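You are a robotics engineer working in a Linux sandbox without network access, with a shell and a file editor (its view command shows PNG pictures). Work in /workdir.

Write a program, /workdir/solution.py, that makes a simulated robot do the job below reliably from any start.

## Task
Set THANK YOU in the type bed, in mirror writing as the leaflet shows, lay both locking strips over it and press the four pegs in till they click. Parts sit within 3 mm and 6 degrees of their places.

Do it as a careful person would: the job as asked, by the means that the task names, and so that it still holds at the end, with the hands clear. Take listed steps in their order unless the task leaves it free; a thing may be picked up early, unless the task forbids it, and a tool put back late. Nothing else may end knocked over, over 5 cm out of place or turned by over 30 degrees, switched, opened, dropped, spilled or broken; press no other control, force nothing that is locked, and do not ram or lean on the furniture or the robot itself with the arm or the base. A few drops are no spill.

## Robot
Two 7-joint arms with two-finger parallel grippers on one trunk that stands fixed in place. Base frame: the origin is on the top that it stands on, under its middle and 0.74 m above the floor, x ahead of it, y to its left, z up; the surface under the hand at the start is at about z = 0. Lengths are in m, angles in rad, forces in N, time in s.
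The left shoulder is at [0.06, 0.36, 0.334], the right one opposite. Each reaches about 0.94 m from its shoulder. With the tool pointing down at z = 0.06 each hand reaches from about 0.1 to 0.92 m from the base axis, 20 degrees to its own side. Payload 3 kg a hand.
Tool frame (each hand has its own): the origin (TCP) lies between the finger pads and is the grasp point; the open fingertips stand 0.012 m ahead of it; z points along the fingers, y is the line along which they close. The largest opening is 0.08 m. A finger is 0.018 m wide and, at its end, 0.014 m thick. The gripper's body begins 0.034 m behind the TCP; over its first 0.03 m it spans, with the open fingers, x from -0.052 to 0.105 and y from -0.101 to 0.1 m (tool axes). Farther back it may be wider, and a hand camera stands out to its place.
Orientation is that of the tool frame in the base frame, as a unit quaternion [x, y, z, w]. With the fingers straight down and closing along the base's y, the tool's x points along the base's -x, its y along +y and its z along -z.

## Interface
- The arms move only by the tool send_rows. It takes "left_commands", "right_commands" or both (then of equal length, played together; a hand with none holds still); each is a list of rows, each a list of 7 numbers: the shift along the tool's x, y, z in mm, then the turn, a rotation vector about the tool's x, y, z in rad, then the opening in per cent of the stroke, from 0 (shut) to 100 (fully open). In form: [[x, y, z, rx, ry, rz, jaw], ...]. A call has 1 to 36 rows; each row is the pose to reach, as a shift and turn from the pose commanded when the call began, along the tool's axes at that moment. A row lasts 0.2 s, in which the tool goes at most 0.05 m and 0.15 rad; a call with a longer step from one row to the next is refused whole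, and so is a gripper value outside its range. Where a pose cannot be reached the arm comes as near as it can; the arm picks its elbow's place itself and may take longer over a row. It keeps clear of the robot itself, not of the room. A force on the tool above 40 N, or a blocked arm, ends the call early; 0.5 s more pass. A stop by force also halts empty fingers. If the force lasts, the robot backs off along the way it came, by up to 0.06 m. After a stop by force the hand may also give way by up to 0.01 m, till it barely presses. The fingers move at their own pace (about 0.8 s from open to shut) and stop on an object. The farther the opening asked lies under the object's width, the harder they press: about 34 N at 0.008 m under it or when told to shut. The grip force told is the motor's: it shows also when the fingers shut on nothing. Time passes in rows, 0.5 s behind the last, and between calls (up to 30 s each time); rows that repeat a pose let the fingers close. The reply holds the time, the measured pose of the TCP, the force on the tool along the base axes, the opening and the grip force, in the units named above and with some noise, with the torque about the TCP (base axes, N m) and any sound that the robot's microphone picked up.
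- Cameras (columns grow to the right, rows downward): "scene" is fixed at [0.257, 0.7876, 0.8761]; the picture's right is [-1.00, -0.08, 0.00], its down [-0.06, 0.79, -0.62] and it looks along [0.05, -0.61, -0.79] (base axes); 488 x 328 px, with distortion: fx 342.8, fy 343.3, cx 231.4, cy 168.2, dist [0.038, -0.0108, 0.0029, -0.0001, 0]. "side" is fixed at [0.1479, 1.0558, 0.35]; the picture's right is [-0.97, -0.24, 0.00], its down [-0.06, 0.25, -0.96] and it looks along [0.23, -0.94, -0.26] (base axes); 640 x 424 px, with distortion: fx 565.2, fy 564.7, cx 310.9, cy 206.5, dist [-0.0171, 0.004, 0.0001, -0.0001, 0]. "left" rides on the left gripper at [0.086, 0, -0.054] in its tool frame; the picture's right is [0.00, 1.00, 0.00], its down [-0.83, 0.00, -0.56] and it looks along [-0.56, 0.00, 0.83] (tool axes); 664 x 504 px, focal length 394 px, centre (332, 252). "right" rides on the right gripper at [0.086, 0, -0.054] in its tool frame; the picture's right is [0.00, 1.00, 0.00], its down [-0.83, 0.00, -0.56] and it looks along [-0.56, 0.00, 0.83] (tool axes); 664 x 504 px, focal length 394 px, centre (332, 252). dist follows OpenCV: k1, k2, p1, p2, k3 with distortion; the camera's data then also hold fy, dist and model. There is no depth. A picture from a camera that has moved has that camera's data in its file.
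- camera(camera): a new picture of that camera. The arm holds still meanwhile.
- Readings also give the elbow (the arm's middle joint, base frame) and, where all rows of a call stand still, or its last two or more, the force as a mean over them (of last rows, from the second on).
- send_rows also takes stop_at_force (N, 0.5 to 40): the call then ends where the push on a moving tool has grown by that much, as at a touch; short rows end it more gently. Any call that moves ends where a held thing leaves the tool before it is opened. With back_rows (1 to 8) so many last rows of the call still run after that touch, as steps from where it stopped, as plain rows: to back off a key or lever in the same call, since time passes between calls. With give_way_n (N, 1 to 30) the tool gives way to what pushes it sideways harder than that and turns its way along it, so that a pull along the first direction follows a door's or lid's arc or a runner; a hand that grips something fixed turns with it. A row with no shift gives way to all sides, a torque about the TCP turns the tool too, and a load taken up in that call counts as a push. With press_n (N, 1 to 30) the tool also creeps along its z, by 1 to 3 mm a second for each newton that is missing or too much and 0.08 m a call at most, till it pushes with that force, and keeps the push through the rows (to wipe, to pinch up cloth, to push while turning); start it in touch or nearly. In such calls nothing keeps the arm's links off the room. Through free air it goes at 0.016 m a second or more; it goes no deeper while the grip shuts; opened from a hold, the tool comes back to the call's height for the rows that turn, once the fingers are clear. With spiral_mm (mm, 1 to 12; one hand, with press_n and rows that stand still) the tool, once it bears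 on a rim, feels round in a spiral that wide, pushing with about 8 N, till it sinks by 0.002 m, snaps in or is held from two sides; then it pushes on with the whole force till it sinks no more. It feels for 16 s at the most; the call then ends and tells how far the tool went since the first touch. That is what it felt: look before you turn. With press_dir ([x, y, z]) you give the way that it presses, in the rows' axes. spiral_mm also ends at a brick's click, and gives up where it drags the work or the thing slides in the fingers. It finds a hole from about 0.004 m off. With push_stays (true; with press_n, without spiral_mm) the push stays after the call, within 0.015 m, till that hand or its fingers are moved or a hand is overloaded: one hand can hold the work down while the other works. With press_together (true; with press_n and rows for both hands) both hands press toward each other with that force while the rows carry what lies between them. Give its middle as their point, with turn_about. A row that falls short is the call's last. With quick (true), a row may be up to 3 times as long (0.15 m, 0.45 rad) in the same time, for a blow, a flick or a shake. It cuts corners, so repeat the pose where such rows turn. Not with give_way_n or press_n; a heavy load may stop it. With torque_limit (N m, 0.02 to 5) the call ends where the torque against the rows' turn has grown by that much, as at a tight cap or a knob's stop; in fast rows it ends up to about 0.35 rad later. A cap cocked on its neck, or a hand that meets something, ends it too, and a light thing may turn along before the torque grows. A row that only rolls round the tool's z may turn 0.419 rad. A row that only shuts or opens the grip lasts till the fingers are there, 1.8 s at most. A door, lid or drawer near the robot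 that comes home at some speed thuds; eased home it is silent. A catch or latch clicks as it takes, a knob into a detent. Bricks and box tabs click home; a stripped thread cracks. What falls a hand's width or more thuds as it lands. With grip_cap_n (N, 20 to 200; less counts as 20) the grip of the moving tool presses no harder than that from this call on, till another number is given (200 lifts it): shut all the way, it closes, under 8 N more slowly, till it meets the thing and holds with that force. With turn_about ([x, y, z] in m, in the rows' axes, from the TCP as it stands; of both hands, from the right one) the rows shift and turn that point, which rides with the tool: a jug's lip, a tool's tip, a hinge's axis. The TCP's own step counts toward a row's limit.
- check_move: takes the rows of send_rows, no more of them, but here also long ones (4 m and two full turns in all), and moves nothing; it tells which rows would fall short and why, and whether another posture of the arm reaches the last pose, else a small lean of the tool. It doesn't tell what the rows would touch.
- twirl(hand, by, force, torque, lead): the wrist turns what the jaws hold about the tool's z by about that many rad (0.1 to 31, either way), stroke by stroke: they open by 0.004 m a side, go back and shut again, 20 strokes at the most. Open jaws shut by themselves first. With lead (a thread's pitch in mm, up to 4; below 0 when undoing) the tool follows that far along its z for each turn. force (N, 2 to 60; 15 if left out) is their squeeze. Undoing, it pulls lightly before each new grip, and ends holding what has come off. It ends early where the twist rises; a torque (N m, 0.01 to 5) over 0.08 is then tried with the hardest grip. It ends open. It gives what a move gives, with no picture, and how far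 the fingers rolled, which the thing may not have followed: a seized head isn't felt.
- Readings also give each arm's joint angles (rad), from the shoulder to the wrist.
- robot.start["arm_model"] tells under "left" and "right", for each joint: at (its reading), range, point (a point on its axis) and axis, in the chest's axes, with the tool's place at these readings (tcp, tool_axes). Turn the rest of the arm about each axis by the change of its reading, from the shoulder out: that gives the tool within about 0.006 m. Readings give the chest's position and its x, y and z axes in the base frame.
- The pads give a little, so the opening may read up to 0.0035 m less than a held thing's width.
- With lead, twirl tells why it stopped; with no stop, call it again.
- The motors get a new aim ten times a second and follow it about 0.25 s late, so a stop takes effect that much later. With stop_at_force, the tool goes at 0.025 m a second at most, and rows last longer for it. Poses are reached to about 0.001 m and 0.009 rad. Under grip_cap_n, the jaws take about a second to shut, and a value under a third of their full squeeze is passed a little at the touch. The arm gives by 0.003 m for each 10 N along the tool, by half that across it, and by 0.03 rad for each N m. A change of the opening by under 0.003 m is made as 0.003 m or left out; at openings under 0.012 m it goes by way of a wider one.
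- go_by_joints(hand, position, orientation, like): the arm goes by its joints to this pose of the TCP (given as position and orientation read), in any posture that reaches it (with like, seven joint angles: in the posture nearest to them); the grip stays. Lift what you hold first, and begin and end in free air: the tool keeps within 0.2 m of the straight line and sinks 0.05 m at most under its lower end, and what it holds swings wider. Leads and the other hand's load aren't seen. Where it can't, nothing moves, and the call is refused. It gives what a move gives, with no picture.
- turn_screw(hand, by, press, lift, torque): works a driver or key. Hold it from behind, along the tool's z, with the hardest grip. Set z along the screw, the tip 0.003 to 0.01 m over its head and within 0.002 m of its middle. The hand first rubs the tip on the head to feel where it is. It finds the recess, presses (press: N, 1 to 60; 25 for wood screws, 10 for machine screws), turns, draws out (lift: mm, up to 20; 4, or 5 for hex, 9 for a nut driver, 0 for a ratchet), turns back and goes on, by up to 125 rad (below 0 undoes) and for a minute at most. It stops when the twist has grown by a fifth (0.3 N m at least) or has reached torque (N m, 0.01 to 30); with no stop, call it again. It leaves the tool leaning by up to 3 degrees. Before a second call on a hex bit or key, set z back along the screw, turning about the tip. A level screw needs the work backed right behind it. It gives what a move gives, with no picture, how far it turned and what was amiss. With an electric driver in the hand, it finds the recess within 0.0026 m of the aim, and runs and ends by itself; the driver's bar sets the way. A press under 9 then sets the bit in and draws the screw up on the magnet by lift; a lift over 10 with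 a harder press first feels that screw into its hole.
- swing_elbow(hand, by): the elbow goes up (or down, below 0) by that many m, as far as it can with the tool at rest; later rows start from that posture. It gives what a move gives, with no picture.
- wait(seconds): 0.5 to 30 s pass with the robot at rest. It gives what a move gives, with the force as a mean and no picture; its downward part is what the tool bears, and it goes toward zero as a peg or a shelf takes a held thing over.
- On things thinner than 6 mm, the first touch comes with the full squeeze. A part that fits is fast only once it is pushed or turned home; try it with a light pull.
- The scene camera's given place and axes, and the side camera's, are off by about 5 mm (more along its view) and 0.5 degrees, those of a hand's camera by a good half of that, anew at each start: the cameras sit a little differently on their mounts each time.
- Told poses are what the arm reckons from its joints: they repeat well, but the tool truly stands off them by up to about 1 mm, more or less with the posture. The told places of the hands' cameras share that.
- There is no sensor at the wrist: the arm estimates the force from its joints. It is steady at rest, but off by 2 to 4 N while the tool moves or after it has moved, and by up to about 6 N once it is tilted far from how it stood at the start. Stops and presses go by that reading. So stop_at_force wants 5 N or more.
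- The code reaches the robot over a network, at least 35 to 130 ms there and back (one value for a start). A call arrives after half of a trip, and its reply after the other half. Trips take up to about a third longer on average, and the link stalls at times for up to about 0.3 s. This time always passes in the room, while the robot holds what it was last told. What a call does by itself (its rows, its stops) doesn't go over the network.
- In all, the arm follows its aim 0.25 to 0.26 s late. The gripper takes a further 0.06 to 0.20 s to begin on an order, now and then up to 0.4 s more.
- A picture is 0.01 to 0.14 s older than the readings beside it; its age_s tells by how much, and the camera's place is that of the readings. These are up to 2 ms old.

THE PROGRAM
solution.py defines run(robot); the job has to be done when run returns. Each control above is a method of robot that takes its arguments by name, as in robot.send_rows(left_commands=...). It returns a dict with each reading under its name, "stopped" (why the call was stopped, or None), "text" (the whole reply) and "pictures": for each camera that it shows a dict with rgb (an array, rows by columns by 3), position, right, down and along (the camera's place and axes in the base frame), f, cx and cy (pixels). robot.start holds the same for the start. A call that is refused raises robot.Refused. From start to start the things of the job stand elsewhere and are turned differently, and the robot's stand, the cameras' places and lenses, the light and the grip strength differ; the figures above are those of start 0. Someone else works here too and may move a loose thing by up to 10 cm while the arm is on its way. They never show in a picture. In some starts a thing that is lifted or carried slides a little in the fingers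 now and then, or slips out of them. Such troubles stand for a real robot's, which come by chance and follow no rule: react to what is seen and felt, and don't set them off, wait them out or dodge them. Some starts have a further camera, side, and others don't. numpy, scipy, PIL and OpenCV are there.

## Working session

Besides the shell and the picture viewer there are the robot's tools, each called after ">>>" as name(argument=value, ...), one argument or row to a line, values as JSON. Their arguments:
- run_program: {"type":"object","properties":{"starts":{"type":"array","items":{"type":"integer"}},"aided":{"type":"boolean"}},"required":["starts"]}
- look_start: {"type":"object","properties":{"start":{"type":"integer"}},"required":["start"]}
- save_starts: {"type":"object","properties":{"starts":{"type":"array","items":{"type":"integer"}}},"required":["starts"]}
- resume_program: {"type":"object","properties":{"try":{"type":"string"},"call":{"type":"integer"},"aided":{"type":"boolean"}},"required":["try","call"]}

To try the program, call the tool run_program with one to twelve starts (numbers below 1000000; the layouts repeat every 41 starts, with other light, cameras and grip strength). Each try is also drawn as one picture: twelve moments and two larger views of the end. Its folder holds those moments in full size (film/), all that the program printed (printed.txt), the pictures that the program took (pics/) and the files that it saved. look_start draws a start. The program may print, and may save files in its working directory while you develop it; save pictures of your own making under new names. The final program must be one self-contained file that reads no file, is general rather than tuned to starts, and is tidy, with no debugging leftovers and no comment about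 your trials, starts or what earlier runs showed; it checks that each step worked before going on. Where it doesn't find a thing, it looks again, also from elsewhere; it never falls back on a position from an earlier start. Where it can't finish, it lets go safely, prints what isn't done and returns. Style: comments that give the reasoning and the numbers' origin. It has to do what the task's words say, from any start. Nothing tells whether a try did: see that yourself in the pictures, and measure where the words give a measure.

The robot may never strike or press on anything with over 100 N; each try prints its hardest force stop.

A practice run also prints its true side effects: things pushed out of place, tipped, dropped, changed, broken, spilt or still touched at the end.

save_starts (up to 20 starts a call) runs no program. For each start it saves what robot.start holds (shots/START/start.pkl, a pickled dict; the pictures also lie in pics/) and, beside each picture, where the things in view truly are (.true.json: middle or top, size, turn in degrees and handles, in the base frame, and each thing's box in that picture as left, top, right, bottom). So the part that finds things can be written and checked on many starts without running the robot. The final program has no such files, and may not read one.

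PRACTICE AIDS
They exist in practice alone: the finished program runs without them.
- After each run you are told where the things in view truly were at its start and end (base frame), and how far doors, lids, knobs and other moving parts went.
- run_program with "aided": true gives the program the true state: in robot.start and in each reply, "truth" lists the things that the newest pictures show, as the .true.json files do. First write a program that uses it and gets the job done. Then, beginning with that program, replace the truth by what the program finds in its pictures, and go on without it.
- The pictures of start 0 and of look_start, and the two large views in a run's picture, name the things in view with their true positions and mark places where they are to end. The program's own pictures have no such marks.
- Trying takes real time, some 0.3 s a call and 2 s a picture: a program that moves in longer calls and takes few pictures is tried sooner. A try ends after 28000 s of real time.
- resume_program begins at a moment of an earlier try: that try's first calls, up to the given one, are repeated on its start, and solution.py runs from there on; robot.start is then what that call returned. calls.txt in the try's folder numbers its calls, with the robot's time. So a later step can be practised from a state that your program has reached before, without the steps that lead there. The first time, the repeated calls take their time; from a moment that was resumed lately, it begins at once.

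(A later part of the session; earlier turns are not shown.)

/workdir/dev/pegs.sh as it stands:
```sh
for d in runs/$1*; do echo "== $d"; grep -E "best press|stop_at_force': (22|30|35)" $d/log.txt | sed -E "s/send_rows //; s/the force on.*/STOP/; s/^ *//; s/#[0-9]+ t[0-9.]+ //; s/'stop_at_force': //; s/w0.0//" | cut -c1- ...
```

```bash
cd /workdir && python dev/sum.py 037 | awk '/start5[045]/{p=1} /start5[123]/{p=0} p' | cut -c1-420; grep -n "force" runs/037_start50/log.txt | grep -v "changed by as much" | grep -v "'stop_at_force': [0-9]*} \[[^]]*\] F \[[^]]*\] w[0-9.]*  *$" | cut -c1-300; sh dev/pegs.sh 037_start50 | cut -c1-200 | head -40
```

```text
== 037_start50 ['609', '888.6'] Done: THANK YOU is set, both strips lie over it and all four pegs clicked.
o SURVEY#20RR |T#65 l@ |H#92 r |A#121 r@ |N#145o r |K#169 r@ |Y#194 r~ ro |O#239 l |U#266 l~ l@ INSPECT#312 |long#314 l
   {#327 t461.0 send_rows left {} [378.5 291.   65.8] F [-0.1  1.  -2.1] w0.0  the held thing left the tool; }
   [Lost the long strip slipped out of the left hand] SEARCH#328 EXAMINE#330 l |short#359 r INSPECT#387 |peg#392o rloo lo@ PRESS#430 'snap' |peg#437 llooo ro@ PRESS#479 'snap' |peg#486 rsk
   {#497 t708.0 send_rows right {} [ 439.9 -332.3   14.9] F [ 2.7  2.1 -3.5] w30.0  F passed its limit at 49 N (the readings}~
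   {ODD joints 0.73 stopped (right hand): F passed its limit at 46 N (the readings are from after the stop);  measured one}
   [Setback the right hand did not get there: stopped (right hand): F passed its limit at 4]~
   {ODD joints 0.26 stopped (right hand): F passed its limit at 47 N (the readings are from after the stop);  measured one}
   [Setback the right hand did not get there: stopped (right hand): F passed its limit at 4]~
   {ODD joints 2.51 stopped (right hand): F passed its limit at 55 N (the readings are from after the stop);  measured one}
   [Setback the right hand did not get there: stopped (right hand): F passed its limit at 5]~ rloo lo@ PRESS#549 'snap' |peg#558 llo r PRESS#597 'snap' INSPECT#604
== 037_start54 ['875', '1312.7'] Done: THANK YOU is set, both strips lie over it and all four pegs clicked.
 SURVEY#21 |T#49 r |H#75 r |A#98 r
   {ODD joints 1.84 stopped (right hand): the held thing left the tool;  measured one}
   [Lost block A slipped out of the right hand] SEARCH#110 EXAMINE#116o cpu8 rlo False
   [Lost block A was missed] SEARCH#144 EXAMINE#149R cpu8 rup~
   [Lost block A may have rolled over] SEARCH#187 EXAMINE#193 SEARCH#239 EXAMINE#241ooo EXAMINE#269 rlo l~ r |N#339 r |K#364 r~ r |Y#407 r |O#433o r@ |U#457 r~ r@ INSPECT#501 |long#503 l
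   {#515 t785.6 send_rows left {} [536.3 267.8  65.4] F [-2.  -1.1  0.5] w11.2  the held thing left the tool; }
   [Lost the long strip slipped out of the left hand] SEARCH#516 EXAMINE#518 l |short#547 l~ l
   {ODD joints 0.16 stopped (left hand): the held thing left the tool;  measured one}
   [Lost the short strip slipped out of the left hand] SEARCH#583 EXAMINE#585 l~ l INSPECT#643 |peg#648 rlo l@ PRESS#687 'snap' |peg#696o rup~o rloo l@ PRESS#762 'snap' |peg#771 rlo l@ PRESS#814 'snap' |peg#821 llo ro@ PRESS#865 'snap' INSPECT#872
== 037_start55 ['963', '1383.5'] Not done (a peg is not in its place: a peg is no longer where it was). Still to be set: a peg.
 SURVEY#20 |T#53 r |H#79 r@ |A#102 l |N#131 r@ |K#159 r~ r@ |Y#205 r |O#231 l@ |U#260 l@ INSPECT#290 |long#292 lo |short#316o r INSPECT#346 |peg#351 lloo r@ PRESS#393 'snap' |peg#400 rup~ rlo l@ PRESS#464 'snap' |peg#473
   [Lost a peg is no longer where it was] SEARCH#477 EXAMINE#479
   [Lost a peg is no longer where it was] SEARCH#487 EXAMINE#489
   [Lost a peg is no longer where it was] SEARCH#497 EXAMINE#499
   [Lost a peg is no longer where it was] SEARCH#507 EXAMINE#509
   [Lost a peg is no longer where it was] SEARCH#517 EXAMINE#519
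   [Lost a peg is no longer where it was] SEARCH#527 EXAMINE#529
   [Lost a peg is no longer where it was] SEARCH#537 EXAMINE#539
   [Lost a peg is no longer where it was] SEARCH#547 EXAMINE#549
   [Lost a peg is no longer where it was] SEARCH#557 EXAMINE#559
   [Lost a peg is no longer where it was] SEARCH#567 EXAMINE#569
   [Lost a peg is no longer where it was] SEARCH#577 EXAMINE#579
   [Lost a peg is no longer where it was] EMPTY_HANDS#587
   [Setback a peg is not in its place: a peg is no longer where it was] |peg#587 llo r@ PRESS#630 'snap' INSPECT#639ooo |peg#685
   [Lost a peg is no longer where it was] SEARCH#690 EXAMINE#692
   [Lost a peg is no longer where it was] SEARCH#700 EXAMINE#702
   [Lost a peg is no longer where it was] SEARCH#710 EXAMINE#712
   [Lost a peg is no longer where it was] SEARCH#720 EXAMINE#722
   [Lost a peg is no longer where it was] SEARCH#730 EXAMINE#732
   [Lost a peg is no longer where it was] SEARCH#740 EXAMINE#742
   [Lost a peg is no longer where it was] SEARCH#750 EXAMINE#752
   [Lost a peg is no longer where it was] SEARCH#760 EXAMINE#762
   [Lost a peg is no longer where it was] SEARCH#770 EXAMINE#772
   [Lost a peg is no longer where it was] SEARCH#780 EXAMINE#782
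   [Lost a peg is no longer where it was] SEARCH#790 EXAMINE#792
   [Lost a peg is no longer where it was] EMPTY_HANDS#800
   [Setback a peg is not in its place: a peg is no longer where it was] INSPECT#800ooo |peg#843
   [Lost a peg is no longer where it was] SEARCH#848 EXAMINE#850
   [Lost a peg is no longer where it was] SEARCH#858 EXAMINE#860
   [Lost a peg is no longer where it was] SEARCH#868 EXAMINE#870
   [Lost a peg is no longer where it was] SEARCH#878 EXAMINE#880
   [Lost a peg is no longer where it was] SEARCH#888 EXAMINE#890
   [Lost a peg is no longer where it was] SEARCH#898 EXAMINE#900
   [Lost a peg is no longer where it was] SEARCH#908 EXAMINE#910
   [Lost a peg is no longer where it was] SEARCH#918 EXAMINE#920
   [Lost a peg is no longer where it was] SEARCH#928 EXAMINE#930
   [Lost a peg is no longer where it was] SEARCH#938 EXAMINE#940
   [Lost a peg is no longer where it was] SEARCH#948 EXAMINE#950
   [Lost a peg is no longer where it was] EMPTY_HANDS#958
   [Setback a peg is not in its place: a peg is no longer where it was] INSPECT#958
425:    #497 t708.0 send_rows right {} [ 439.9 -332.3   14.9] F [ 2.7  2.1 -3.5] w30.0  the force on the tool passed its limit at 49 N (the readings
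430:    ODD joints 0.73 stopped (right hand): the force on the tool passed its limit at 46 N (the readings are from after the stop); the commanded pose is now the measured one
431:    #498 t709.2 go_by_joints right {} [ 439.5 -332.3   15.2] F [1.4 2.2 1.4] w30.0  the force on the tool passed its limit at 46 N (the readings
432:    !! Setback the right hand did not get there: stopped (right hand): the force on the tool passed its limit at 46 N (the readings are from after the stop); the commanded pose is now the measured one
436:    ODD joints 0.26 stopped (right hand): the force on the tool passed its limit at 47 N (the readings are from after the stop); the commanded pose is now the measured one
437:    #499 t710.3 go_by_joints right {} [ 439.5 -332.3   15.2] F [1.1 2.9 3.1] w30.0  the force on the tool passed its limit at 47 N (the readings
438:    !! Setback the right hand did not get there: stopped (right hand): the force on the tool passed its limit at 47 N (the readings are from after the stop); the commanded pose is now the measured one
442:    ODD joints 2.51 stopped (right hand): the force on the tool passed its limit at 55 N (the readings are from after the stop); the commanded pose is now the measured one
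443:    #500 t712.5 go_by_joints right {} [ 430.3 -336.3   15.7] F [-2.7  1.  -1.2] w24.3  the force on the tool passed its limit at 55 N (the readings
444:    !! Setback the right hand did not get there: stopped (right hand): the force on the tool passed its limit at 55 N (the readings are from after the stop); the commanded pose is now the measured one
== runs/037_start50

best press Fit(<[339.8  89.7  38. ] [79.8  0.4  4. ]> 0.89 120) | left {22} [338.5  88.8  58.6] F [-0.8  1.6  1.8]  {'heard': 'snap'} STOP | 
best press Fit(<[338.7 -89.6  39.1] [-90.    0.5  -1.5]> 0.95 120) | right {22} [339.1 -90.2  61.7] F [0.4 0.2 2.3]  {'heard': 'snap'} STOP | 
best press Fit(<[280.6  59.   38.5] [89.8 -2.6  0.6]> 0.83 120) | left {22} [282.3  59.1  61.8] F [ 0.4  0.9 -2.7]   STOP | left {30} [280.8  60.4  58.3] F [-1.   2.1  2.3]  {'heard': 'snap'} STOP | 
best press Fit(<[281.2 -59.5  39.8] [-90.    0.1   0. ]> 0.90 120) | right {22} [280.8 -59.4  58.6] F [ 0.4  0.8 -0.5]  {'heard': 'snap'} STOP | 
```

```bash
cd /workdir && sed -n 1,330p src/p3_vision.py
```

```text
# ---------------------------------------------------------------- what the things look like

def hues(rgb):
    """Log ratios red/green and green/blue: they hardly change with light and shade.
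    The added 12 keeps the grain of dark pixels down."""
    logs = np.log(rgb + 12)
    return logs[..., 0] - logs[..., 1], logs[..., 1] - logs[..., 2]


# How much of each colour a pair of hues has. Wood lies between (0.1, 0.15) and (0.5, 0.6),
# letters near (1.1, 0.15), pink (0.55, -0.1), green (-0.9, 0.1), brass (0.4, 1.2), grey (0, 0).
COLOURS = {"red": (1, -0.75), "pink": (1, -1.4), "green": (-1, 0), "brass": (0, 1),
           "wood": (0.7, 0.7), "grey": (-0.7, -0.7)}


def colour(rgb, name):
    if name == "dark":
        return -np.log(rgb.mean(-1) + 12)
    (first, second), weights = hues(rgb), COLOURS[name]
    return weights[0] * first + weights[1] * second


def coloured(rgb, name):
    """The pixels that have a part's colour."""
    amount = colour(rgb, name)
    if name == "brass":   # warm light takes the wood close to brass, so compare with the wood
        mask = amount > np.median(amount[amount > min(0.15, amount.mean())]) + 0.25
    elif name == "pink":
        mask = (amount > 0.25) & (hues(rgb)[1] < 0.08)
    else:
        mask = amount > {"red": 0.27, "green": 0.35}[name]
    return cv2.morphologyEx(mask.astype(np.uint8), cv2.MORPH_CLOSE, np.ones((3, 3))) > 0


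# A shape is a union of convex pieces (arrays of corners) that stands out by one colour.
Shape = namedtuple("Shape", "colour pieces")


def corners_of(box):
    return apply(box.pose, list(itertools.product(*np.outer(box.half + box.pad, (-1, 1)))))


def arc(angles, middle, height):
    return [(np.cos(a), middle + height * np.sin(a)) for a in np.radians(angles)]


# Middle lines of the mirrored letters, in half widths and half heights. E and L are spares.
LETTER_HALF, STROKE_RADIUS = np.array([6.7 * MM, 8.7 * MM]), 1.55 * MM
STROKES = {
    "T": [[(-1, 1), (1, 1)], [(0, 1), (0, -1)]],
    "H": [[(-1, -1), (-1, 1)], [(1, -1), (1, 1)], [(-1, 0), (1, 0)]],
    "A": [[(-1, -1), (0, 1), (1, -1)], [(-0.7, -0.42), (0.7, -0.42)]],
    "N": [[(-1, 1), (-1, -1), (1, 1), (1, -1)]],
    "K": [[(1, -1), (1, 1)], [(1, -0.15), (-0.9, 1)], [(0.3, 0.2), (-1, -1)]],
    "Y": [[(-1, 1), (0, 0), (1, 1)], [(0, 0), (0, -1)]],
    "O": [arc(range(0, 361, 30), 0, 1)],
    "U": [[(-1, 1), *arc(range(180, 361, 30), -0.3, 0.7), (1, 1)]],
    "E": [[(-0.85, 1), (1, 1), (1, -1), (-0.85, -1)], [(1, 0), (-0.47, 0)]],
    "L": [[(0.9, 1), (0.9, -1), (-0.8, -1)]],
}
HALF_TURN_ALIKE = ("H", "N", "O", "long", "short")


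def letter_shape(letter):
    return Shape("red", [np.vstack([disc(STROKE_RADIUS, (BODY[2], BLOCK_TOP), *LETTER_HALF * end, 12)
                                    for end in ends])
                         for line in STROKES[letter] for ends in zip(line, line[1:])])


def strip_shape(row):
    """Two rails, a bar between each two windows, and two end plates with round corners.
    Only the top face: the walls lie in the shade."""
    heights, end, corner = [STRIP_THICK], STRIP_LENGTH[row] / 2, 4 * MM
    middles, rail = [x for x, _ in pocket_places(row)], (STRIP_WIDTH - WINDOW[1]) / 2
    pieces = [slab((PITCH - WINDOW[0], STRIP_WIDTH - MM), heights, x + PITCH / 2)
              for x in middles[:-1]]
    for sign in (-1, 1):
        pieces.append(slab((2 * middles[-1] + PITCH, rail), heights, 0,
                           sign * (STRIP_WIDTH - rail) / 2))
        pieces.append(np.vstack(
            [slab((0, STRIP_WIDTH), heights, sign * (middles[-1] + WINDOW[0] / 2))]
            + [disc(corner, heights, sign * (end - corner), y * (STRIP_WIDTH / 2 - corner), 12)
               for y in (-1, 1)]))
    return Shape("green" if row == "long" else "pink", pieces)


BEVEL = 1.5 * MM
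SHAPES = {name: letter_shape(name) for name in STROKES} | {row: strip_shape(row) for row in ROW_Y}
HEAD_FACE = disc(HEAD_RADIUS - BEVEL, [PEG_HALF])
HEAD_CAP = np.vstack([HEAD_FACE, disc(HEAD_RADIUS, [PEG_HALF - BEVEL])])
SHAPES["peg"] = Shape("brass", [
    np.vstack([HEAD_CAP, disc(HEAD_RADIUS, [0])]),
    np.vstack([disc(SHANK_RADIUS, (MM, BEVEL - PEG_HALF)), disc(SHANK_RADIUS - BEVEL, [-PEG_HALF])])])
# A peg mirrors the strips, so over the bed any change of colour counts as an edge. Seen from the
# head's end its outline fits two slants; the rims of the head's bevel tell them apart.
PEG_RIMS = [Shape("any", [HEAD_FACE]), Shape("any", [HEAD_CAP])]
PEG_HEAD = [Shape("any", SHAPES["peg"].pieces[:1]), *PEG_RIMS]
WHOLE_PEG = [Shape("any", SHAPES["peg"].pieces), *PEG_RIMS]
BLOCK_WOOD = Shape("wood", [   # the foot has a 2 mm chamfer that leads it into its pocket
    np.vstack([slab(FOOT, (2 * MM, FOOT[2])), slab(np.array(FOOT) - 4 * MM, [0])]),
    np.vstack([slab(BODY, (MM, BODY[2] - BEVEL)), slab(np.array(BODY) - 2 * BEVEL, [BODY[2]])])])
BED_SHAPES = [Shape("dark", [slab(POCKET_SIZE, [BED_TOP], *place[:2, 3])
                             for place in LETTER_PLACE.values()]),
              Shape("brass", [disc(SOCKET_RADII[1], (BED_TOP, SOCKET_TOP), *place[:2, 3])
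                              for place in PEG_PLACES])]
LEAFLET_SHAPE = Shape("grey", [apply(turn("x", -LEAFLET_LEAN),
                                     slab((LEAFLET_WIDTH, 0), (0.002, 0.3)))])


# ---------------------------------------------------------------- pictures

class View:
    """A picture from a hand's camera."""

    def __init__(self, picture, arm):
        self.rgb = cv2.GaussianBlur(picture["rgb"].astype(np.float32), (0, 0), 0.7)
        self.arm, self.tool, self.fingers = arm, arm.pose, arm.fingers()
        self.links = np.vstack([arm.spheres()[:7], arm.other.spheres()])   # what may be in the way
        self.focal = picture["f"]
        self.centre = np.array([picture["cx"], picture["cy"]]) - 0.5   # as an array index
        self.told = shift(*picture["position"])
        axes = np.array([picture["right"], picture["down"], picture["along"]]).T
        self.told[:3, :3] = Rotation.from_matrix(axes).as_matrix()

    @property
    def pose(self):
        return self.told @ self.arm.mount

    def pixels(self, local):
        """Where points given in the camera's frame appear."""
        return self.focal * local[..., :2] / np.maximum(local[..., 2:], 1e-3) + self.centre

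    def project(self, points):
        return self.pixels(apply(inverse(self.pose), points))

    def ground(self, pixels, height):
        """The points at this height that these pixels show; far off, above the horizon."""
        pose, offsets = self.pose, (np.atleast_2d(pixels) - self.centre) / self.focal
        rays = np.c_[offsets, np.ones(len(offsets))] @ pose[:3, :3].T
        return pose[:3, 3] + rays * (height - pose[2, 3]) / np.minimum(rays[:, 2:], -0.05)

    def distance(self, point):
        return np.linalg.norm(point - self.pose[:3, 3])

    def sample(self, image, pixels):
        return cv2.remap(image, pixels.astype(np.float32), None, cv2.INTER_LINEAR,
                         borderMode=cv2.BORDER_REPLICATE)

    def paint(self, pieces, grow):
        """A mask of the picture's rim and of convex pieces given in the base frame."""
        mask = np.zeros(self.rgb.shape[:2], np.uint8)
        for piece in pieces:
            hull = cv2.convexHull(np.clip(self.project(piece), -1e4, 1e4).astype(np.float32))
            cv2.fillConvexPoly(mask, np.round(hull * 16).astype(np.int32), 1, shift=4)
        mask[[0, -1]] = mask[:, [0, -1]] = 1
        return cv2.dilate(mask, np.ones((2 * grow + 1,) * 2, np.uint8)) > 0

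    @cached_property
    def hidden(self):
        return self.paint(self.fingers, grow=5)

    def clear(self, pixels, hidden=None):
        """Which of these pixels are in the picture and not covered by the fingers, or the given mask."""
        hidden = self.hidden if hidden is None else hidden
        index = np.clip(np.round(pixels), 0, np.array(hidden.shape[::-1]) - 1).astype(int)
        return ~hidden[index[..., 1], index[..., 0]]

    def shows(self, spots, table):
        """On which of these spots of the table a part would be in plain view."""
        eye = self.pose[:3, 3]
        corners = spots[:, None] + slab((0.04, 0.04), (0, BLOCK_TOP))
        distances = np.linalg.norm(eye - spots, axis=1)
        return (self.clear(self.project(corners)).all(1) & (distances < min(0.5, 1.5 * eye[2]))
                & Obstacles(table.tall_solids(), self.links).let_see(eye, spots + [0, 0, 0.01]))

    def near(self, mask, point, radius):
        """The pixels of the mask that seem to lie within this distance of the point."""
        pixels, reach = np.argwhere(mask)[:, ::-1], radius * self.focal / self.distance(point)
        return pixels[np.linalg.norm(pixels - self.project(point), axis=1) < reach]

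    def blobs(self, mask, height, areas):
        """Patches of the mask whose area, if they lie at this height, is in the given range:
        their pixels and the points that those show."""
        count, labels, stats, middles = cv2.connectedComponentsWithStats(
            (mask & ~self.hidden).astype(np.uint8))
        for label in np.flatnonzero(stats[1:, cv2.CC_STAT_AREA] >= 8) + 1:
            distance = self.distance(self.ground(middles[label], height)[0])
            # A pixel near the picture's rim takes in a smaller angle.
            pixel_area = self.focal / np.linalg.norm([*middles[label] - self.centre, self.focal]) ** 3
            if areas[0] < stats[label, cv2.CC_STAT_AREA] * pixel_area * distance ** 2 < areas[1]:
                left, top, width, rows = stats[label, :4]
                pixels = np.argwhere(labels[top:top + rows, left:left + width] == label)
                pixels = pixels[:, ::-1] + [left, top]
                yield pixels, self.ground(pixels, height)


# ---------------------------------------------------------------- fitting outlines

def outline(view, pieces, pose):
    """Points of a shape that lie on its outline in the picture, and the outward directions
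    there. The pose is the shape's in the camera's frame."""
    points, normals, owners, sides = [], [], [], []
    for number, piece in enumerate(pieces):
        local = apply(pose, piece)
        if local[:, 2].min() < 0.02:
            continue
        pixels = view.pixels(local)
        ring = cv2.convexHull(pixels.astype(np.float32), returnPoints=False)[:, 0]
        following = np.roll(ring, -1)
        runs = pixels[following] - pixels[ring]
        lengths = np.linalg.norm(runs, axis=1) + 1e-9
        outward = runs[:, ::-1] * [1, -1] / lengths[:, None]
        ends = np.cumsum(lengths)
        marks = np.arange(0.5, ends[-1], np.clip(ends[-1] / 40, 2, 7))
        side = np.searchsorted(ends, marks)
        share = 1 - (ends[side] - marks) / lengths[side]
        points.append(piece[ring[side]] + share[:, None] * (piece[following] - piece[ring])[side])
        normals.append(outward[side])
        owners.append(np.full(len(side), number))
        sides.append((number, outward, (outward * pixels[ring]).sum(1)))
    if not points:
        return np.zeros((0, 3)), np.zeros((0, 2))
    points, normals, owners = np.vstack(points), np.vstack(normals), np.concatenate(owners)
    beside = view.pixels(apply(pose, points)) + 1.5 * normals
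    keep = np.ones(len(points), bool)
    for number, outward, levels in sides:
        keep &= (owners == number) | ((beside @ outward.T - levels).max(1) > 0)
    return points[keep], normals[keep]


def find_edges(view, shape, pose, reach, hidden):
    """Look across the outline, up to `reach` pixels each way, for where the colour ends.
    Returns the points, their directions, the edges' pixels and whether each was found."""
    points, normals = outline(view, shape.pieces, pose)
    pixels = view.pixels(apply(pose, points))
    visible = view.clear(pixels, hidden)
    points, normals, pixels = points[visible], normals[visible], pixels[visible]
    if not len(points):
        return points, normals, pixels, np.zeros(0, bool)
    steps = np.arange(-reach - 3, reach + 3.1, 0.5)
    profiles = view.sample(view.rgb, pixels[:, None] + steps[:, None] * normals[:, None])
    if shape.colour == "any":
        drops = np.linalg.norm(gaussian_filter1d(np.log(profiles + 12), 1.6, axis=1, order=1), axis=2)
    else:
        amounts = colour(profiles, shape.colour)
        if shape.colour in ("green", "pink"):   # a strip's walls differ from its top by shade alone
            amounts *= profiles.mean(2) / 130
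        drops = -2 * gaussian_filter1d(amounts, 1.6, axis=1, order=1)
    peaks = (drops >= np.roll(drops, 1, 1)) & (drops >= np.roll(drops, -1, 1))
    best = (drops * peaks * (abs(steps) <= reach) * np.exp(-0.5 * (steps / reach) ** 2)).argmax(1)
    each = np.arange(len(points))
    found = (drops[each, best] > 0.025) & (abs(steps[best]) <= reach)
    # Log colours put a blurred edge too far to the dark side; plain values place it fairly.
    slopes = gaussian_filter1d(profiles, 1.6, axis=1, order=1)
    strength = (slopes * slopes[each, best][:, None]).sum(2)
    best = (strength * (abs(steps - steps[best, None]) <= 1)).argmax(1).clip(1, len(steps) - 2)
    before, at, after = (strength[each, best + k] for k in (-1, 0, 1))
    fraction = (0.5 * (before - after) / np.minimum(before - 2 * at + after, -1e-9)).clip(-1, 1)
    return points, normals, pixels + (steps[best] + 0.5 * fraction)[:, None] * normals, found


# agreement: the share of the visible outline that lies on an edge; seen: its length in points.
Fit = namedtuple("Fit", "pose agreement seen")


def adjust(views, shapes, placing, spread, reach, covering=None):
    """Least squares for the numbers that placing(numbers, view) turns into the thing's pose in
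    the camera's frame. They start at 0 and are expected within `spread`. The search narrows
    from `reach` (m) down to 2 pixels. The pieces that cover the thing are the fingers, unless
    others are given. Returns the numbers, the agreement and the points seen."""
    spread = np.asarray(spread, float)
    free, numbers = np.flatnonzero(spread), np.zeros(len(spread))
    hidden = [view.hidden if covering is None else view.paint(covering, 4) for view in views]
    for share in (1, 0.6, 0.3, 0.15, 0):
        edges = []
        for view, mask in zip(views, hidden):
            pose = placing(numbers, view)
            per_metre = view.focal / np.linalg.norm(pose[:3, 3])
            width = max(2.0, round(share * reach * per_metre))
            parts = zip(*(find_edges(view, shape, pose, width, mask) for shape in shapes))
            edges.append((view, *map(np.concatenate, parts), width, per_metre))
        found = np.concatenate([edge[4] for edge in edges])
        widths, scales = (np.concatenate([np.full(len(edge[4]), edge[k]) for edge in edges])
                          for k in (5, 6))
        if found.sum() < 8:
            return numbers, 0.0, len(found)

        def misses(numbers):
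            return np.concatenate([
                ((view.pixels(apply(placing(numbers, view), points)) - pixels) * normals).sum(1)
                for view, points, normals, pixels, *_ in edges])

        miss = misses(numbers)
        slopes = np.array([(misses(numbers + 1e-5 * np.eye(len(spread))[k]) - miss) / 1e-5
                           for k in free]).T
        step = np.zeros(len(free))
        for _ in range(5):
            # Neighbouring points err alike, so each counts as if it were off by 1.5 pixels.
            weights = found / (1 + ((miss + slopes @ step) / (0.3 * widths)) ** 2) / 1.5 ** 2
            step = -np.linalg.solve(slopes.T * weights @ slopes + np.diag(spread[free] ** -2.0),
                                    slopes.T * weights @ miss + numbers[free] / spread[free] ** 2)
        numbers[free] += step
    close = abs(misses(numbers)) < np.maximum(1.0, 0.35 * MM * scales)
    return numbers, (found & close).mean(), len(found)


ON_TABLE = (0.01, 0.01, 0, 0, 0, 0.3)


def fit(views, shapes, pose, spread=ON_TABLE, reach=3 * MM, axes=None, covering=None):
    """Refine a pose. Its shifts and turns count along the given axes, or the base's."""
    frame = np.eye(4) if axes is None else axes.copy()
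    frame[:3, 3] = pose[:3, 3]
    rest = inverse(frame) @ pose
    cameras = {view: inverse(view.pose) @ frame for view in views}
    twist, agreement, seen = adjust(
        views, shapes, lambda twist, view: cameras[view] @ from_twist(twist) @ rest,
        spread, reach, covering)
    return Fit(frame @ from_twist(twist) @ rest, agreement, seen)


def best_fit(fits):
    return max(fits, key=lambda fit: fit.agreement, default=Fit(None, 0.0, 0))


def fit_bed_near(view, bed):
    """The rows of pockets have many false fits, so several starts are tried."""
    starts = ((0, 0), (-0.01, 0), (0.01, 0), (0, -0.01), (0, 0.01))
```

```bash
cd /workdir && sed -n 330,700p src/p3_vision.py
```

```text
    starts = ((0, 0), (-0.01, 0), (0.01, 0), (0, -0.01), (0, 0.01))
    return best_fit(fit([view], BED_SHAPES, bed @ shift(x, y), reach=8 * MM) for x, y in starts)


def fit_mount(arm, views, bed):
    """The camera's mount (off by some 3 mm and 0.3 degrees) and the bed's pose, together."""
    def placing(numbers, view):
        return (inverse(view.told @ arm.mount @ from_twist(numbers[:6]))
                @ bed @ from_twist(numbers[6:]))

    def misses(numbers):
        return np.concatenate([numbers / spread] + [
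            (view.pixels(apply(placing(numbers, view), sockets)) - seen).ravel() / 2
            for view, seen in sightings])

    # First so that the bed lies where each picture alone has it, then edge by edge.
    spread = np.array([4 * MM] * 3 + [0.008] * 3 + [0.01, 0.01, 0.3 * MM, 0.001, 0.001, 0.05])
    sockets = np.array([place[:3, 3] for place in PEG_PLACES])
    sightings = [(view, view.project(apply(fit_bed_near(view, bed).pose, sockets)))
                 for view in views]
    rough = least_squares(misses, np.zeros(12), x_scale=spread, loss="soft_l1").x
    fine, agreement, seen = adjust(views, BED_SHAPES, lambda more, view: placing(rough + more, view),
                                   spread, 3 * MM)
    arm.mount = arm.mount @ from_twist((rough + fine)[:6])
    return Fit(bed @ from_twist((rough + fine)[6:]), agreement, seen)


# ---------------------------------------------------------------- finding things

def rectangle(points):
    """Pose (x along the long side) and size of the smallest rectangle round these points."""
    (x, y), size, angle = cv2.minAreaRect((points[:, :2] / MM).astype(np.float32))
    return flat(x * MM, y * MM, (angle + 90 * (size[1] > size[0])) * DEG), np.sort(size)[::-1] * MM


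def find_bed(view):
    """A grey patch of the bed's size that has its pockets and sockets."""
    grey = (colour(view.rgb, "wood") < 0.1) & (colour(view.rgb, "green") < 0.35)
    grey &= view.rgb.mean(2) < 190
    grey = cv2.morphologyEx(grey.astype(np.uint8), cv2.MORPH_OPEN, np.ones((3, 3))) > 0
    fits = []
    for _, points in view.blobs(grey, BED_TOP, (0.008, 0.045)):
        pose, size = rectangle(points)
        if (abs(size - BED_SIZE) < 0.045).all():
            fits += [fit_bed_near(view, pose @ turn("z", half)) for half in (0, np.pi)]
    return best_fit(fit for fit in fits if fit.seen > 200)


def find_leaflet(views, bed):
    """The leaflet stands beyond the bed and faces it: search for pale paper on wood."""
    along = np.linspace(-0.195, 0.195, 14)
    rim = [(x, 0, 0.009, x, -0.012, 0) for x in along]
    rim += [(s * 0.203, 0, z, s * 0.225, 0, z) for s in (-1, 1) for z in (0.02, 0.04, 0.06)]
    lean = turn("x", -LEAFLET_LEAN)
    pairs = np.stack([apply(lean, np.array(rim)[:, :3]), np.array(rim)[:, 3:]], axis=1)
    pairs[len(along):, 1] = apply(lean, pairs[len(along):, 1])
    poses = np.array([bed @ flat(x, y, yaw * DEG) for x in np.arange(-0.25, 0.251, 0.01)
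                      for y in np.arange(0.14, 0.4, 0.006) for yaw in range(-12, 13, 2)])
    points = np.einsum("nij,pj->npi", poses[:, :3, :3], pairs.reshape(-1, 3)) + poses[:, None, :3, 3]
    scores = np.zeros(len(poses))
    for view in views:
        pixels = view.project(points)
        wood = view.sample(colour(view.rgb, "wood").clip(0.1, 0.3), pixels).reshape(len(poses), -1, 2)
        visible = view.clear(pixels).reshape(len(poses), -1, 2).all(2)
        scores += ((wood[..., 1] - wood[..., 0]) * visible).sum(1)
    return fit(views, [LEAFLET_SHAPE], poses[scores.argmax()], reach=8 * MM)


def find_rack(views):
    """Four dark holes in wood, 40 mm apart, in a row."""
    for view in views:
        light = view.rgb.mean(2)
        around = cv2.medianBlur(view.rgb.astype(np.uint8), 31).astype(np.float32)
        dark = (light < 0.5 * around.mean(2)) & (colour(around, "wood") > 0.15)
        holes = np.array([points.mean(0)[:2] for _, points
                          in view.blobs(dark, RACK_SIZE[2], (20 * MM ** 2, 110 * MM ** 2))])
        for a, b in itertools.combinations(holes, 2):
            if (abs(np.linalg.norm(b - a) - 120 * MM) < 4 * MM
                    and cdist([a + (b - a) / 3, b + (a - b) / 3], holes).min(1).max() < 3 * MM):
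                return flat(*(a + b) / 2, np.arctan2(*(b - a)[::-1]))
    return None


PATCH = np.stack(np.meshgrid(*[np.arange(-16, 16.1, 0.8) * MM] * 2), axis=-1)


def unit_rows(rows):
    rows = rows - rows.mean(-1, keepdims=True)
    return rows / (np.linalg.norm(rows, axis=-1, keepdims=True) + 1e-9)


@cache
def letter_templates():
    """Each letter at every 6 degrees on PATCH, centred on its ink: letters, the blocks' poses
    on the patch, and the pictures as unit rows."""
    letters, poses, rows, grid = [], [], [], PATCH.reshape(-1, 2)
    for letter, lines in STROKES.items():
        ink = np.vstack([np.linspace(a, b, 24) for line in lines for a, b in zip(line, line[1:])])
        ink = ink * LETTER_HALF
        middle = grid[cdist(grid, ink).min(1) < STROKE_RADIUS].mean(0)
        for yaw in np.arange(0, 360, 6) * DEG:
            pose = turn("z", yaw) @ shift(*-middle)
            inked = ink @ pose[:2, :2].T + pose[:2, 3]
            letters.append(letter)
            poses.append(pose)
            rows.append((0.5 + (STROKE_RADIUS - cdist(grid, inked).min(1)) / (2 * MM)).clip(0, 1))
    return letters, poses, unit_rows(np.array(rows))


Sighting = namedtuple("Sighting", "name pose agreement distance")


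def sight_blocks(view):
    red = colour(view.rgb, "red")
    letters, poses, templates = letter_templates()
    height = BLOCK_TOP - MM
    for _, points in view.blobs(coloured(view.rgb, "red"), height, (35 * MM ** 2, 330 * MM ** 2)):
        middle = points.mean(0)
        if np.linalg.norm(points - middle, axis=1).max() > 19 * MM:
            continue
        patch = view.project(middle + np.dstack([PATCH, 0 * PATCH[..., 0]]))
        likeness = templates @ unit_rows(view.sample(red.clip(0.05, 0.7), patch).ravel())
        ranked = np.argsort(-likeness)
        rivals = [next(k for k in ranked if letters[k] == letter)
                  for letter in list(dict.fromkeys(letters[k] for k in ranked[:40]))[:2]]
        fits = [(letters[k], fit([view], [SHAPES[letters[k]]], shift(*middle[:2]) @ poses[k],
                                 reach=1.5 * MM), likeness[k])
                for k in rivals if likeness[k] > max(0.55, likeness.max() - 0.08)]
        if fits:
            letter, found, _ = max(fits, key=lambda each: each[1].agreement + each[2])
            yield letter, found


def sight_strips(view):
    for row in ROW_Y:
        mask = coloured(view.rgb, SHAPES[row].colour)
        for _, points in view.blobs(mask, STRIP_THICK, (0.0012, 0.008)):
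            pose, size = rectangle(points)
            missing = STRIP_LENGTH[row] - size[0]
            if -0.018 < missing < 0.45 * STRIP_LENGTH[row] and abs(size[1] - STRIP_WIDTH) < 0.018:
                # One end may be hidden or out of the picture.
                yield row, best_fit(fit([view], [SHAPES[row]], pose @ shift(x), reach=4 * MM)
                                    for x in (0, -missing / 2, missing / 2))


def sight_pegs(view):
    """A peg lies on its head, level or sloping down to its tip, or it stands on either end."""
    rests = [flat(0, 0, yaw * DEG, HEAD_RADIUS * np.cos(slope)) @ turn("y", np.pi / 2 - slope)
             for yaw in range(0, 360, 15) for slope in (0, PEG_SLOPE)]
    rests += [shift(z=PEG_HALF) @ turn("x", over) for over in (0, np.pi)]
    # The peg's outline has its middle 3.5 mm inside the head.
    middles = [apply(rest, (0, 0, 3.5 * MM)) for rest in rests]
    for pixels, _ in view.blobs(coloured(view.rgb, "brass"), HEAD_RADIUS, (90 * MM ** 2, 520 * MM ** 2)):
        poses = [shift(*view.ground(pixels.mean(0), middle[2])[0] - middle) @ rest
                 for rest, middle in zip(rests, middles)]

        def overlap(pose):
            hulls = [cv2.convexHull(view.project(apply(pose, piece)).astype(np.float32))
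                     for piece in SHAPES["peg"].pieces]
            corner = pixels.min(0) - 20
            drawn = np.zeros((np.ptp(pixels, axis=0) + 41)[::-1], np.uint8)
            for hull in hulls:
                cv2.fillConvexPoly(drawn, np.round(hull - corner).astype(np.int32), 1)
            shared = drawn[tuple((pixels - corner).T[::-1])].sum()
            return shared / (drawn.sum() + len(pixels) - shared)

        def refined(ranked):
            """Seen along its axis a peg looks much the same from both ends, so both are tried."""
            reverse = next(pose for pose in ranked if pose[:3, 2] @ ranked[0][:3, 2] < -0.5)
            return best_fit(fit([view], [SHAPES["peg"]], pose, reach=2.5 * MM)
                            for pose in (*ranked[:2], reverse))

        # From straight above the two ways of lying look much alike; level is the likelier one.
        poses.sort(key=overlap, reverse=True)
        level, sloped = (refined([pose for pose in poses if (0.1 < pose[2, 2] < 0.9) == slopes])
                         for slopes in (False, True))
        yield "peg", sloped if sloped.agreement > level.agreement + 0.1 else level


def in_plain_view(view, name, pose):
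    """A part that is cut off may pass for another. Half of a strip is enough, though."""
    points = apply(pose, np.vstack(SHAPES[name].pieces))
    return view.clear(view.project(points)).mean() > (0.45 if name in ROW_Y else 0.97)


def sight_parts(view, table):
    """The loose parts that a picture shows resting on the table. Prints on the leaflet and the
    wall are told by the line of sight, and so is what is in the bed."""
    tall, sightings = Obstacles(table.tall_solids()), []
    # True fits agree along some three quarters of the outline or more, less for shiny pegs.
    for finder, least in ((sight_blocks, 0.75), (sight_strips, 0.7), (sight_pegs, 0.6)):
        for name, found in finder(view):
            place = found.pose[:3, 3] + [0, 0, BLOCK_TOP * (name in STROKES)]
            raised = [place[2] + 0.012] + [LETTER_TOP - 0.01] * (name == "peg")
            over_bed = [apply(inverse(table.bed), view.ground(view.project(place), height)[0])
                        for height in raised]
            if (found.agreement > least and view.distance(place) < 0.52
                    and tall.let_see(view.pose[:3, 3], place) and in_plain_view(view, name, found.pose)
                    and all((abs(point[:2]) > np.array(BED_SIZE) / 2).any() for point in over_bed)):
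                sightings.append(Sighting(name, found.pose, found.agreement, view.distance(place)))
    return sightings


# ---------------------------------------------------------------- finding a fallen part

def stray_colour(view, name, table):
    """Two masks: the part's colour where no known thing accounts for it, and what can't be
    judged because a known thing of a like colour is in the way."""
    like = {"peg": ["peg"], "long": []}.get(name, [*STROKES, "short"])
    pieces = [apply(part.pose, piece) for part in table.parts if part.name in like
              for piece in SHAPES[part.name].pieces]
    if name in STROKES:   # the pink strip's shaded walls are as red as a letter
        pieces += [corners_of(part.solids(pad=MM)[0]) for part in table.parts if part.name == "short"]
    if name == "peg":
        pieces += [apply(table.bed, piece) for piece in BED_SHAPES[1].pieces]
    pieces.append(corners_of(leaflet_solids(table.leaflet)[0]))
    in_front = [piece for piece in pieces if apply(inverse(view.pose), piece)[:, 2].min() > 0.01]
    masked = view.hidden | view.paint(in_front, grow=5)
    return coloured(view.rgb, SHAPES[name].colour) & ~masked, masked


def stray_spots(view, name, table):
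    """Pixels at the middles of patches that could be this part, the largest patch first."""
    tall, least = Obstacles(table.tall_solids()), {"peg": 70, "long": 900, "short": 600}.get(name, 8)
    most = 400 if name in STROKES else 8000
    patches = view.blobs(stray_colour(view, name, table)[0], 0.02, (least * MM ** 2, most * MM ** 2))
    return [pixels.mean(0) for pixels, points in sorted(patches, key=lambda each: -len(each[0]))
            if view.distance(points.mean(0)) < 0.6 and tall.let_see(view.pose[:3, 3], points.mean(0))]


def apply_all(poses, points):
    return points @ poses[:, :3, :3].transpose(0, 2, 1) + poses[:, None, :3, 3]


def eyes_in(poses, view):
    """The camera's place in each of these frames."""
    return (view.pose[:3, 3] - poses[:, None, :3, 3]) @ poses[:, :3, :3]


@cache
def block_edges():
    """Points on a block's edges, the edges' directions, and the normals of the two faces that
    meet there. The faces between the foot and the body count as hidden."""
    rows, axes = [], np.eye(3)
    for box, inner in ((solid(np.eye(4), FOOT), 1), (solid(np.eye(4), BODY, FOOT[2]), -1)):
        for k, first, second, along in itertools.product(range(3), (-1, 1), (-1, 1), (-0.6, 0, 0.6)):
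            normals = np.array([first * axes[k - 1], second * axes[k - 2]])
            point = apply(box.pose, (normals.sum(0) + along * axes[k]) * (box.half - BEVEL / 4))
            rows.append([point, axes[k], *normals * (normals[:, 2:] != inner)])
    return np.array(rows).transpose(1, 0, 2)


def edge_misfit(view, middle):
    """A function that tells, for poses of a block, how far its edges are from edges of the
    picture that run the same way, in m."""
    points, directions, *normals = block_edges()
    light, scale = np.log(view.rgb.mean(2) + 12), view.distance(middle) / view.focal
    dx, dy = (cv2.Sobel(light, cv2.CV_32F, k, 1 - k) for k in (1, 0))
    edges = cv2.Canny(*((1000 * slope).astype(np.int16) for slope in (dx, dy)), 120, 240, L2gradient=True)
    ways, angles = 8, np.arctan2(dx, -dy)
    maps = np.array([cv2.distanceTransform(
        ((edges == 0) | (abs(wrap(2 * (angles - k * np.pi / ways))) > 0.7)).astype(np.uint8),
        cv2.DIST_L2, 3) for k in range(ways)])

    def misfit(poses):
        pixels, ahead = (view.project(apply_all(poses, points + step * directions)) for step in (0, MM))
        run, sight = ahead - pixels, eyes_in(poses, view) - points
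        way = np.round(np.arctan2(run[..., 1], run[..., 0]) * ways / np.pi).astype(int) % ways
        shown = np.any([(sight * normal).sum(2) > 0 for normal in normals], axis=0) & view.clear(pixels)
        x, y = np.round(pixels).astype(int).clip(0, np.array(light.shape[::-1]) - 1).transpose(2, 0, 1)
        gaps = np.minimum(maps[way, y, x] * scale, 5 * MM)
        return ((gaps * shown).sum(1) + 5 * MM) / (shown.sum(1) + 1)

    return misfit


def search_pose(views, name, spot, table):
    """The pose of a part that may lie any way up and on anything, from pictures taken all round
    it. The first picture has it at the pixel `spot`."""
    random, shape = np.random.default_rng(0), SHAPES[name]
    sizes = np.array([np.linalg.norm(np.ptp(piece, axis=0)) for piece in shape.pieces])
    chosen = random.choice(len(sizes), 80, p=sizes / sizes.sum())
    cloud = np.array([random.dirichlet((1, 1)) @ random.choice(shape.pieces[k], 2) for k in chosen])
    if name in ROW_Y:   # its shape is the top face alone, but the walls have the colour too
        cloud[:, 2] *= random.random(len(cloud))
    span = np.linalg.norm(cloud - cloud.mean(0), axis=1).max()
    masks = [stray_colour(view, name, table) for view in views]

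    # Its height is where the other pictures have most of the colour.
    middle = max((views[0].ground(spot, height)[0] for height in np.arange(0, 0.08, 0.003)),
                 key=lambda point: sum(len(view.near(mask, point, 0.8 * span))
                                       for view, (mask, _) in zip(views, masks)))

    def colour_misfit(view, mask, masked):
        """A function that tells how far the shape is from the colour and the colour from the shape."""
        found, scale = view.near(mask, middle, 1.7 * span), view.distance(middle) / view.focal
        samples = (random.choice(found, 20) if len(found) else np.zeros((1, 2))).astype(np.float32)
        to_colour = cv2.distanceTransform((~mask).astype(np.uint8), cv2.DIST_L2, 3) * ~masked
        weight = min(1.0, len(found) * scale ** 2 / (0.3 * span ** 2))

        def misfit(poses):
            pixels = view.project(apply_all(poses, cloud))
            shown = np.ones(pixels.shape[:2], bool)
            if name in STROKES:   # seen from behind, the body hides most of its letter
                eye = eyes_in(poses, view)
                share = (cloud[:, 2] - BODY[2]) / np.maximum(cloud[:, 2] - eye[..., 2], 1e-6)
                crossing = cloud[:, :2] + share[..., None] * (eye[..., :2] - cloud[:, :2])
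                shown = (abs(crossing) > np.array(BODY[:2]) / 2 - BEVEL / 2).any(-1)
            outward = (np.minimum(view.sample(to_colour, pixels) * scale, span / 3) * shown).mean(1)
            pixels = np.where(shown[..., None], pixels, 1e4).astype(np.float32)
            squares = ((pixels ** 2).sum(2)[..., None] - 2 * pixels @ samples.T).min(1)
            inward = np.sqrt(abs(squares + (samples ** 2).sum(1))) * scale
            return outward + weight * np.minimum(inward, span / 3).mean(1)

        return misfit

    body = Part(name, None).points()
    supports = Obstacles([TABLE_TOP] + [each for each in table.solids()
                                        if Obstacles([each]).distances(middle[None]) < span + 0.04])

    def rest_misfit(poses):
        """It neither sinks into the table nor floats."""
        points = apply_all(poses, body)
        afloat = supports.distances(points.reshape(-1, 3)).reshape(len(poses), -1).min(1)
        return np.maximum(np.maximum(-points[..., 2].min(1), afloat) - 3 * MM, 0)

    terms = [rest_misfit] + [colour_misfit(view, *pair) for view, pair in zip(views, masks)]
    if name in STROKES:   # a toppled block may show no more than a sliver of its letter
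        terms += [edge_misfit(view, middle) for view in views]

    def placed(turns, middles):
        poses = np.tile(np.eye(4), (len(middles), 1, 1))
        poses[:, :3, :3] = turns.as_matrix()
        if name in ROW_Y:   # a strip's faces are alike, so the upper one counts as its top
            poses[poses[:, 2, 2] < 0, :3, 1:3] *= -1
        poses[:, :3, 3] = middles - poses[:, :3, :3] @ cloud.mean(0)
        return poses

    # 6000 attitudes are some 13 degrees apart. Ever fewer of the best get ever smaller jolts.
    poses = placed(Rotation.from_quat(random.normal(size=(6000, 4))), np.tile(middle, (6000, 1)))
    costs = sum(term(poses) for term in terms)
    for jolt, keep in zip(np.geomspace(1, 0.06, 16), np.geomspace(300, 10, 16).astype(int)):
        tries = poses[np.argsort(costs)[:keep]].repeat(1800 // keep, axis=0)
        steps = jolt * random.normal(size=(len(tries), 6))
        steps[::1800 // keep] = 0
        tries = placed(Rotation.from_rotvec(0.2 * steps[:, :3]) * Rotation.from_matrix(tries[:, :3, :3]),
                       apply_all(tries, cloud.mean(0))[:, 0] + span / 4 * steps[:, 3:])
        costs = sum(term(tries) for term in terms).reshape(keep, -1)
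        poses, costs = tries.reshape(keep, -1, 4, 4)[np.arange(keep), costs.argmin(1)], costs.min(1)
    # A block's four sides are much alike, and a narrow strip's colour tells little of its roll.
    changes = ([turn("z", quarter * np.pi / 2) for quarter in range(4)] if name in STROKES
               else [turn("x", roll) for roll in (-0.2, 0, 0.2)] if name in ROW_Y else [np.eye(4)])
    found = best_fit(refit(views, name, pose @ change)
                     for pose in poses[np.argsort(costs)[:4]] for change in changes)
    return best_fit([found, refit(views, name, found.pose)])


def refit(views, name, pose):
    """Fit a part's outline all ways. Pictures from different postures disagree by a millimetre,
    so each is judged alone."""
    shapes = [Shape("any", BLOCK_WOOD.pieces)] if name in STROKES else [SHAPES[name]]
    found, alone = fit(views, shapes, pose, (3 * MM,) * 3 + (0.15,) * 3, 2.5 * MM), []
    for view in views:
        sight = apply(inverse(found.pose), view.pose[:3, 3])
        letter = [SHAPES[name]] * int(name in STROKES and sight[2] > 0.35 * np.linalg.norm(sight))
        alone.append(fit([view], shapes + letter, found.pose, (MM,) * 3 + (0.03,) * 3, 1.5 * MM))
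    return found._replace(agreement=np.average([each.agreement for each in alone],
                                               weights=[each.seen + 1 for each in alone]))
```

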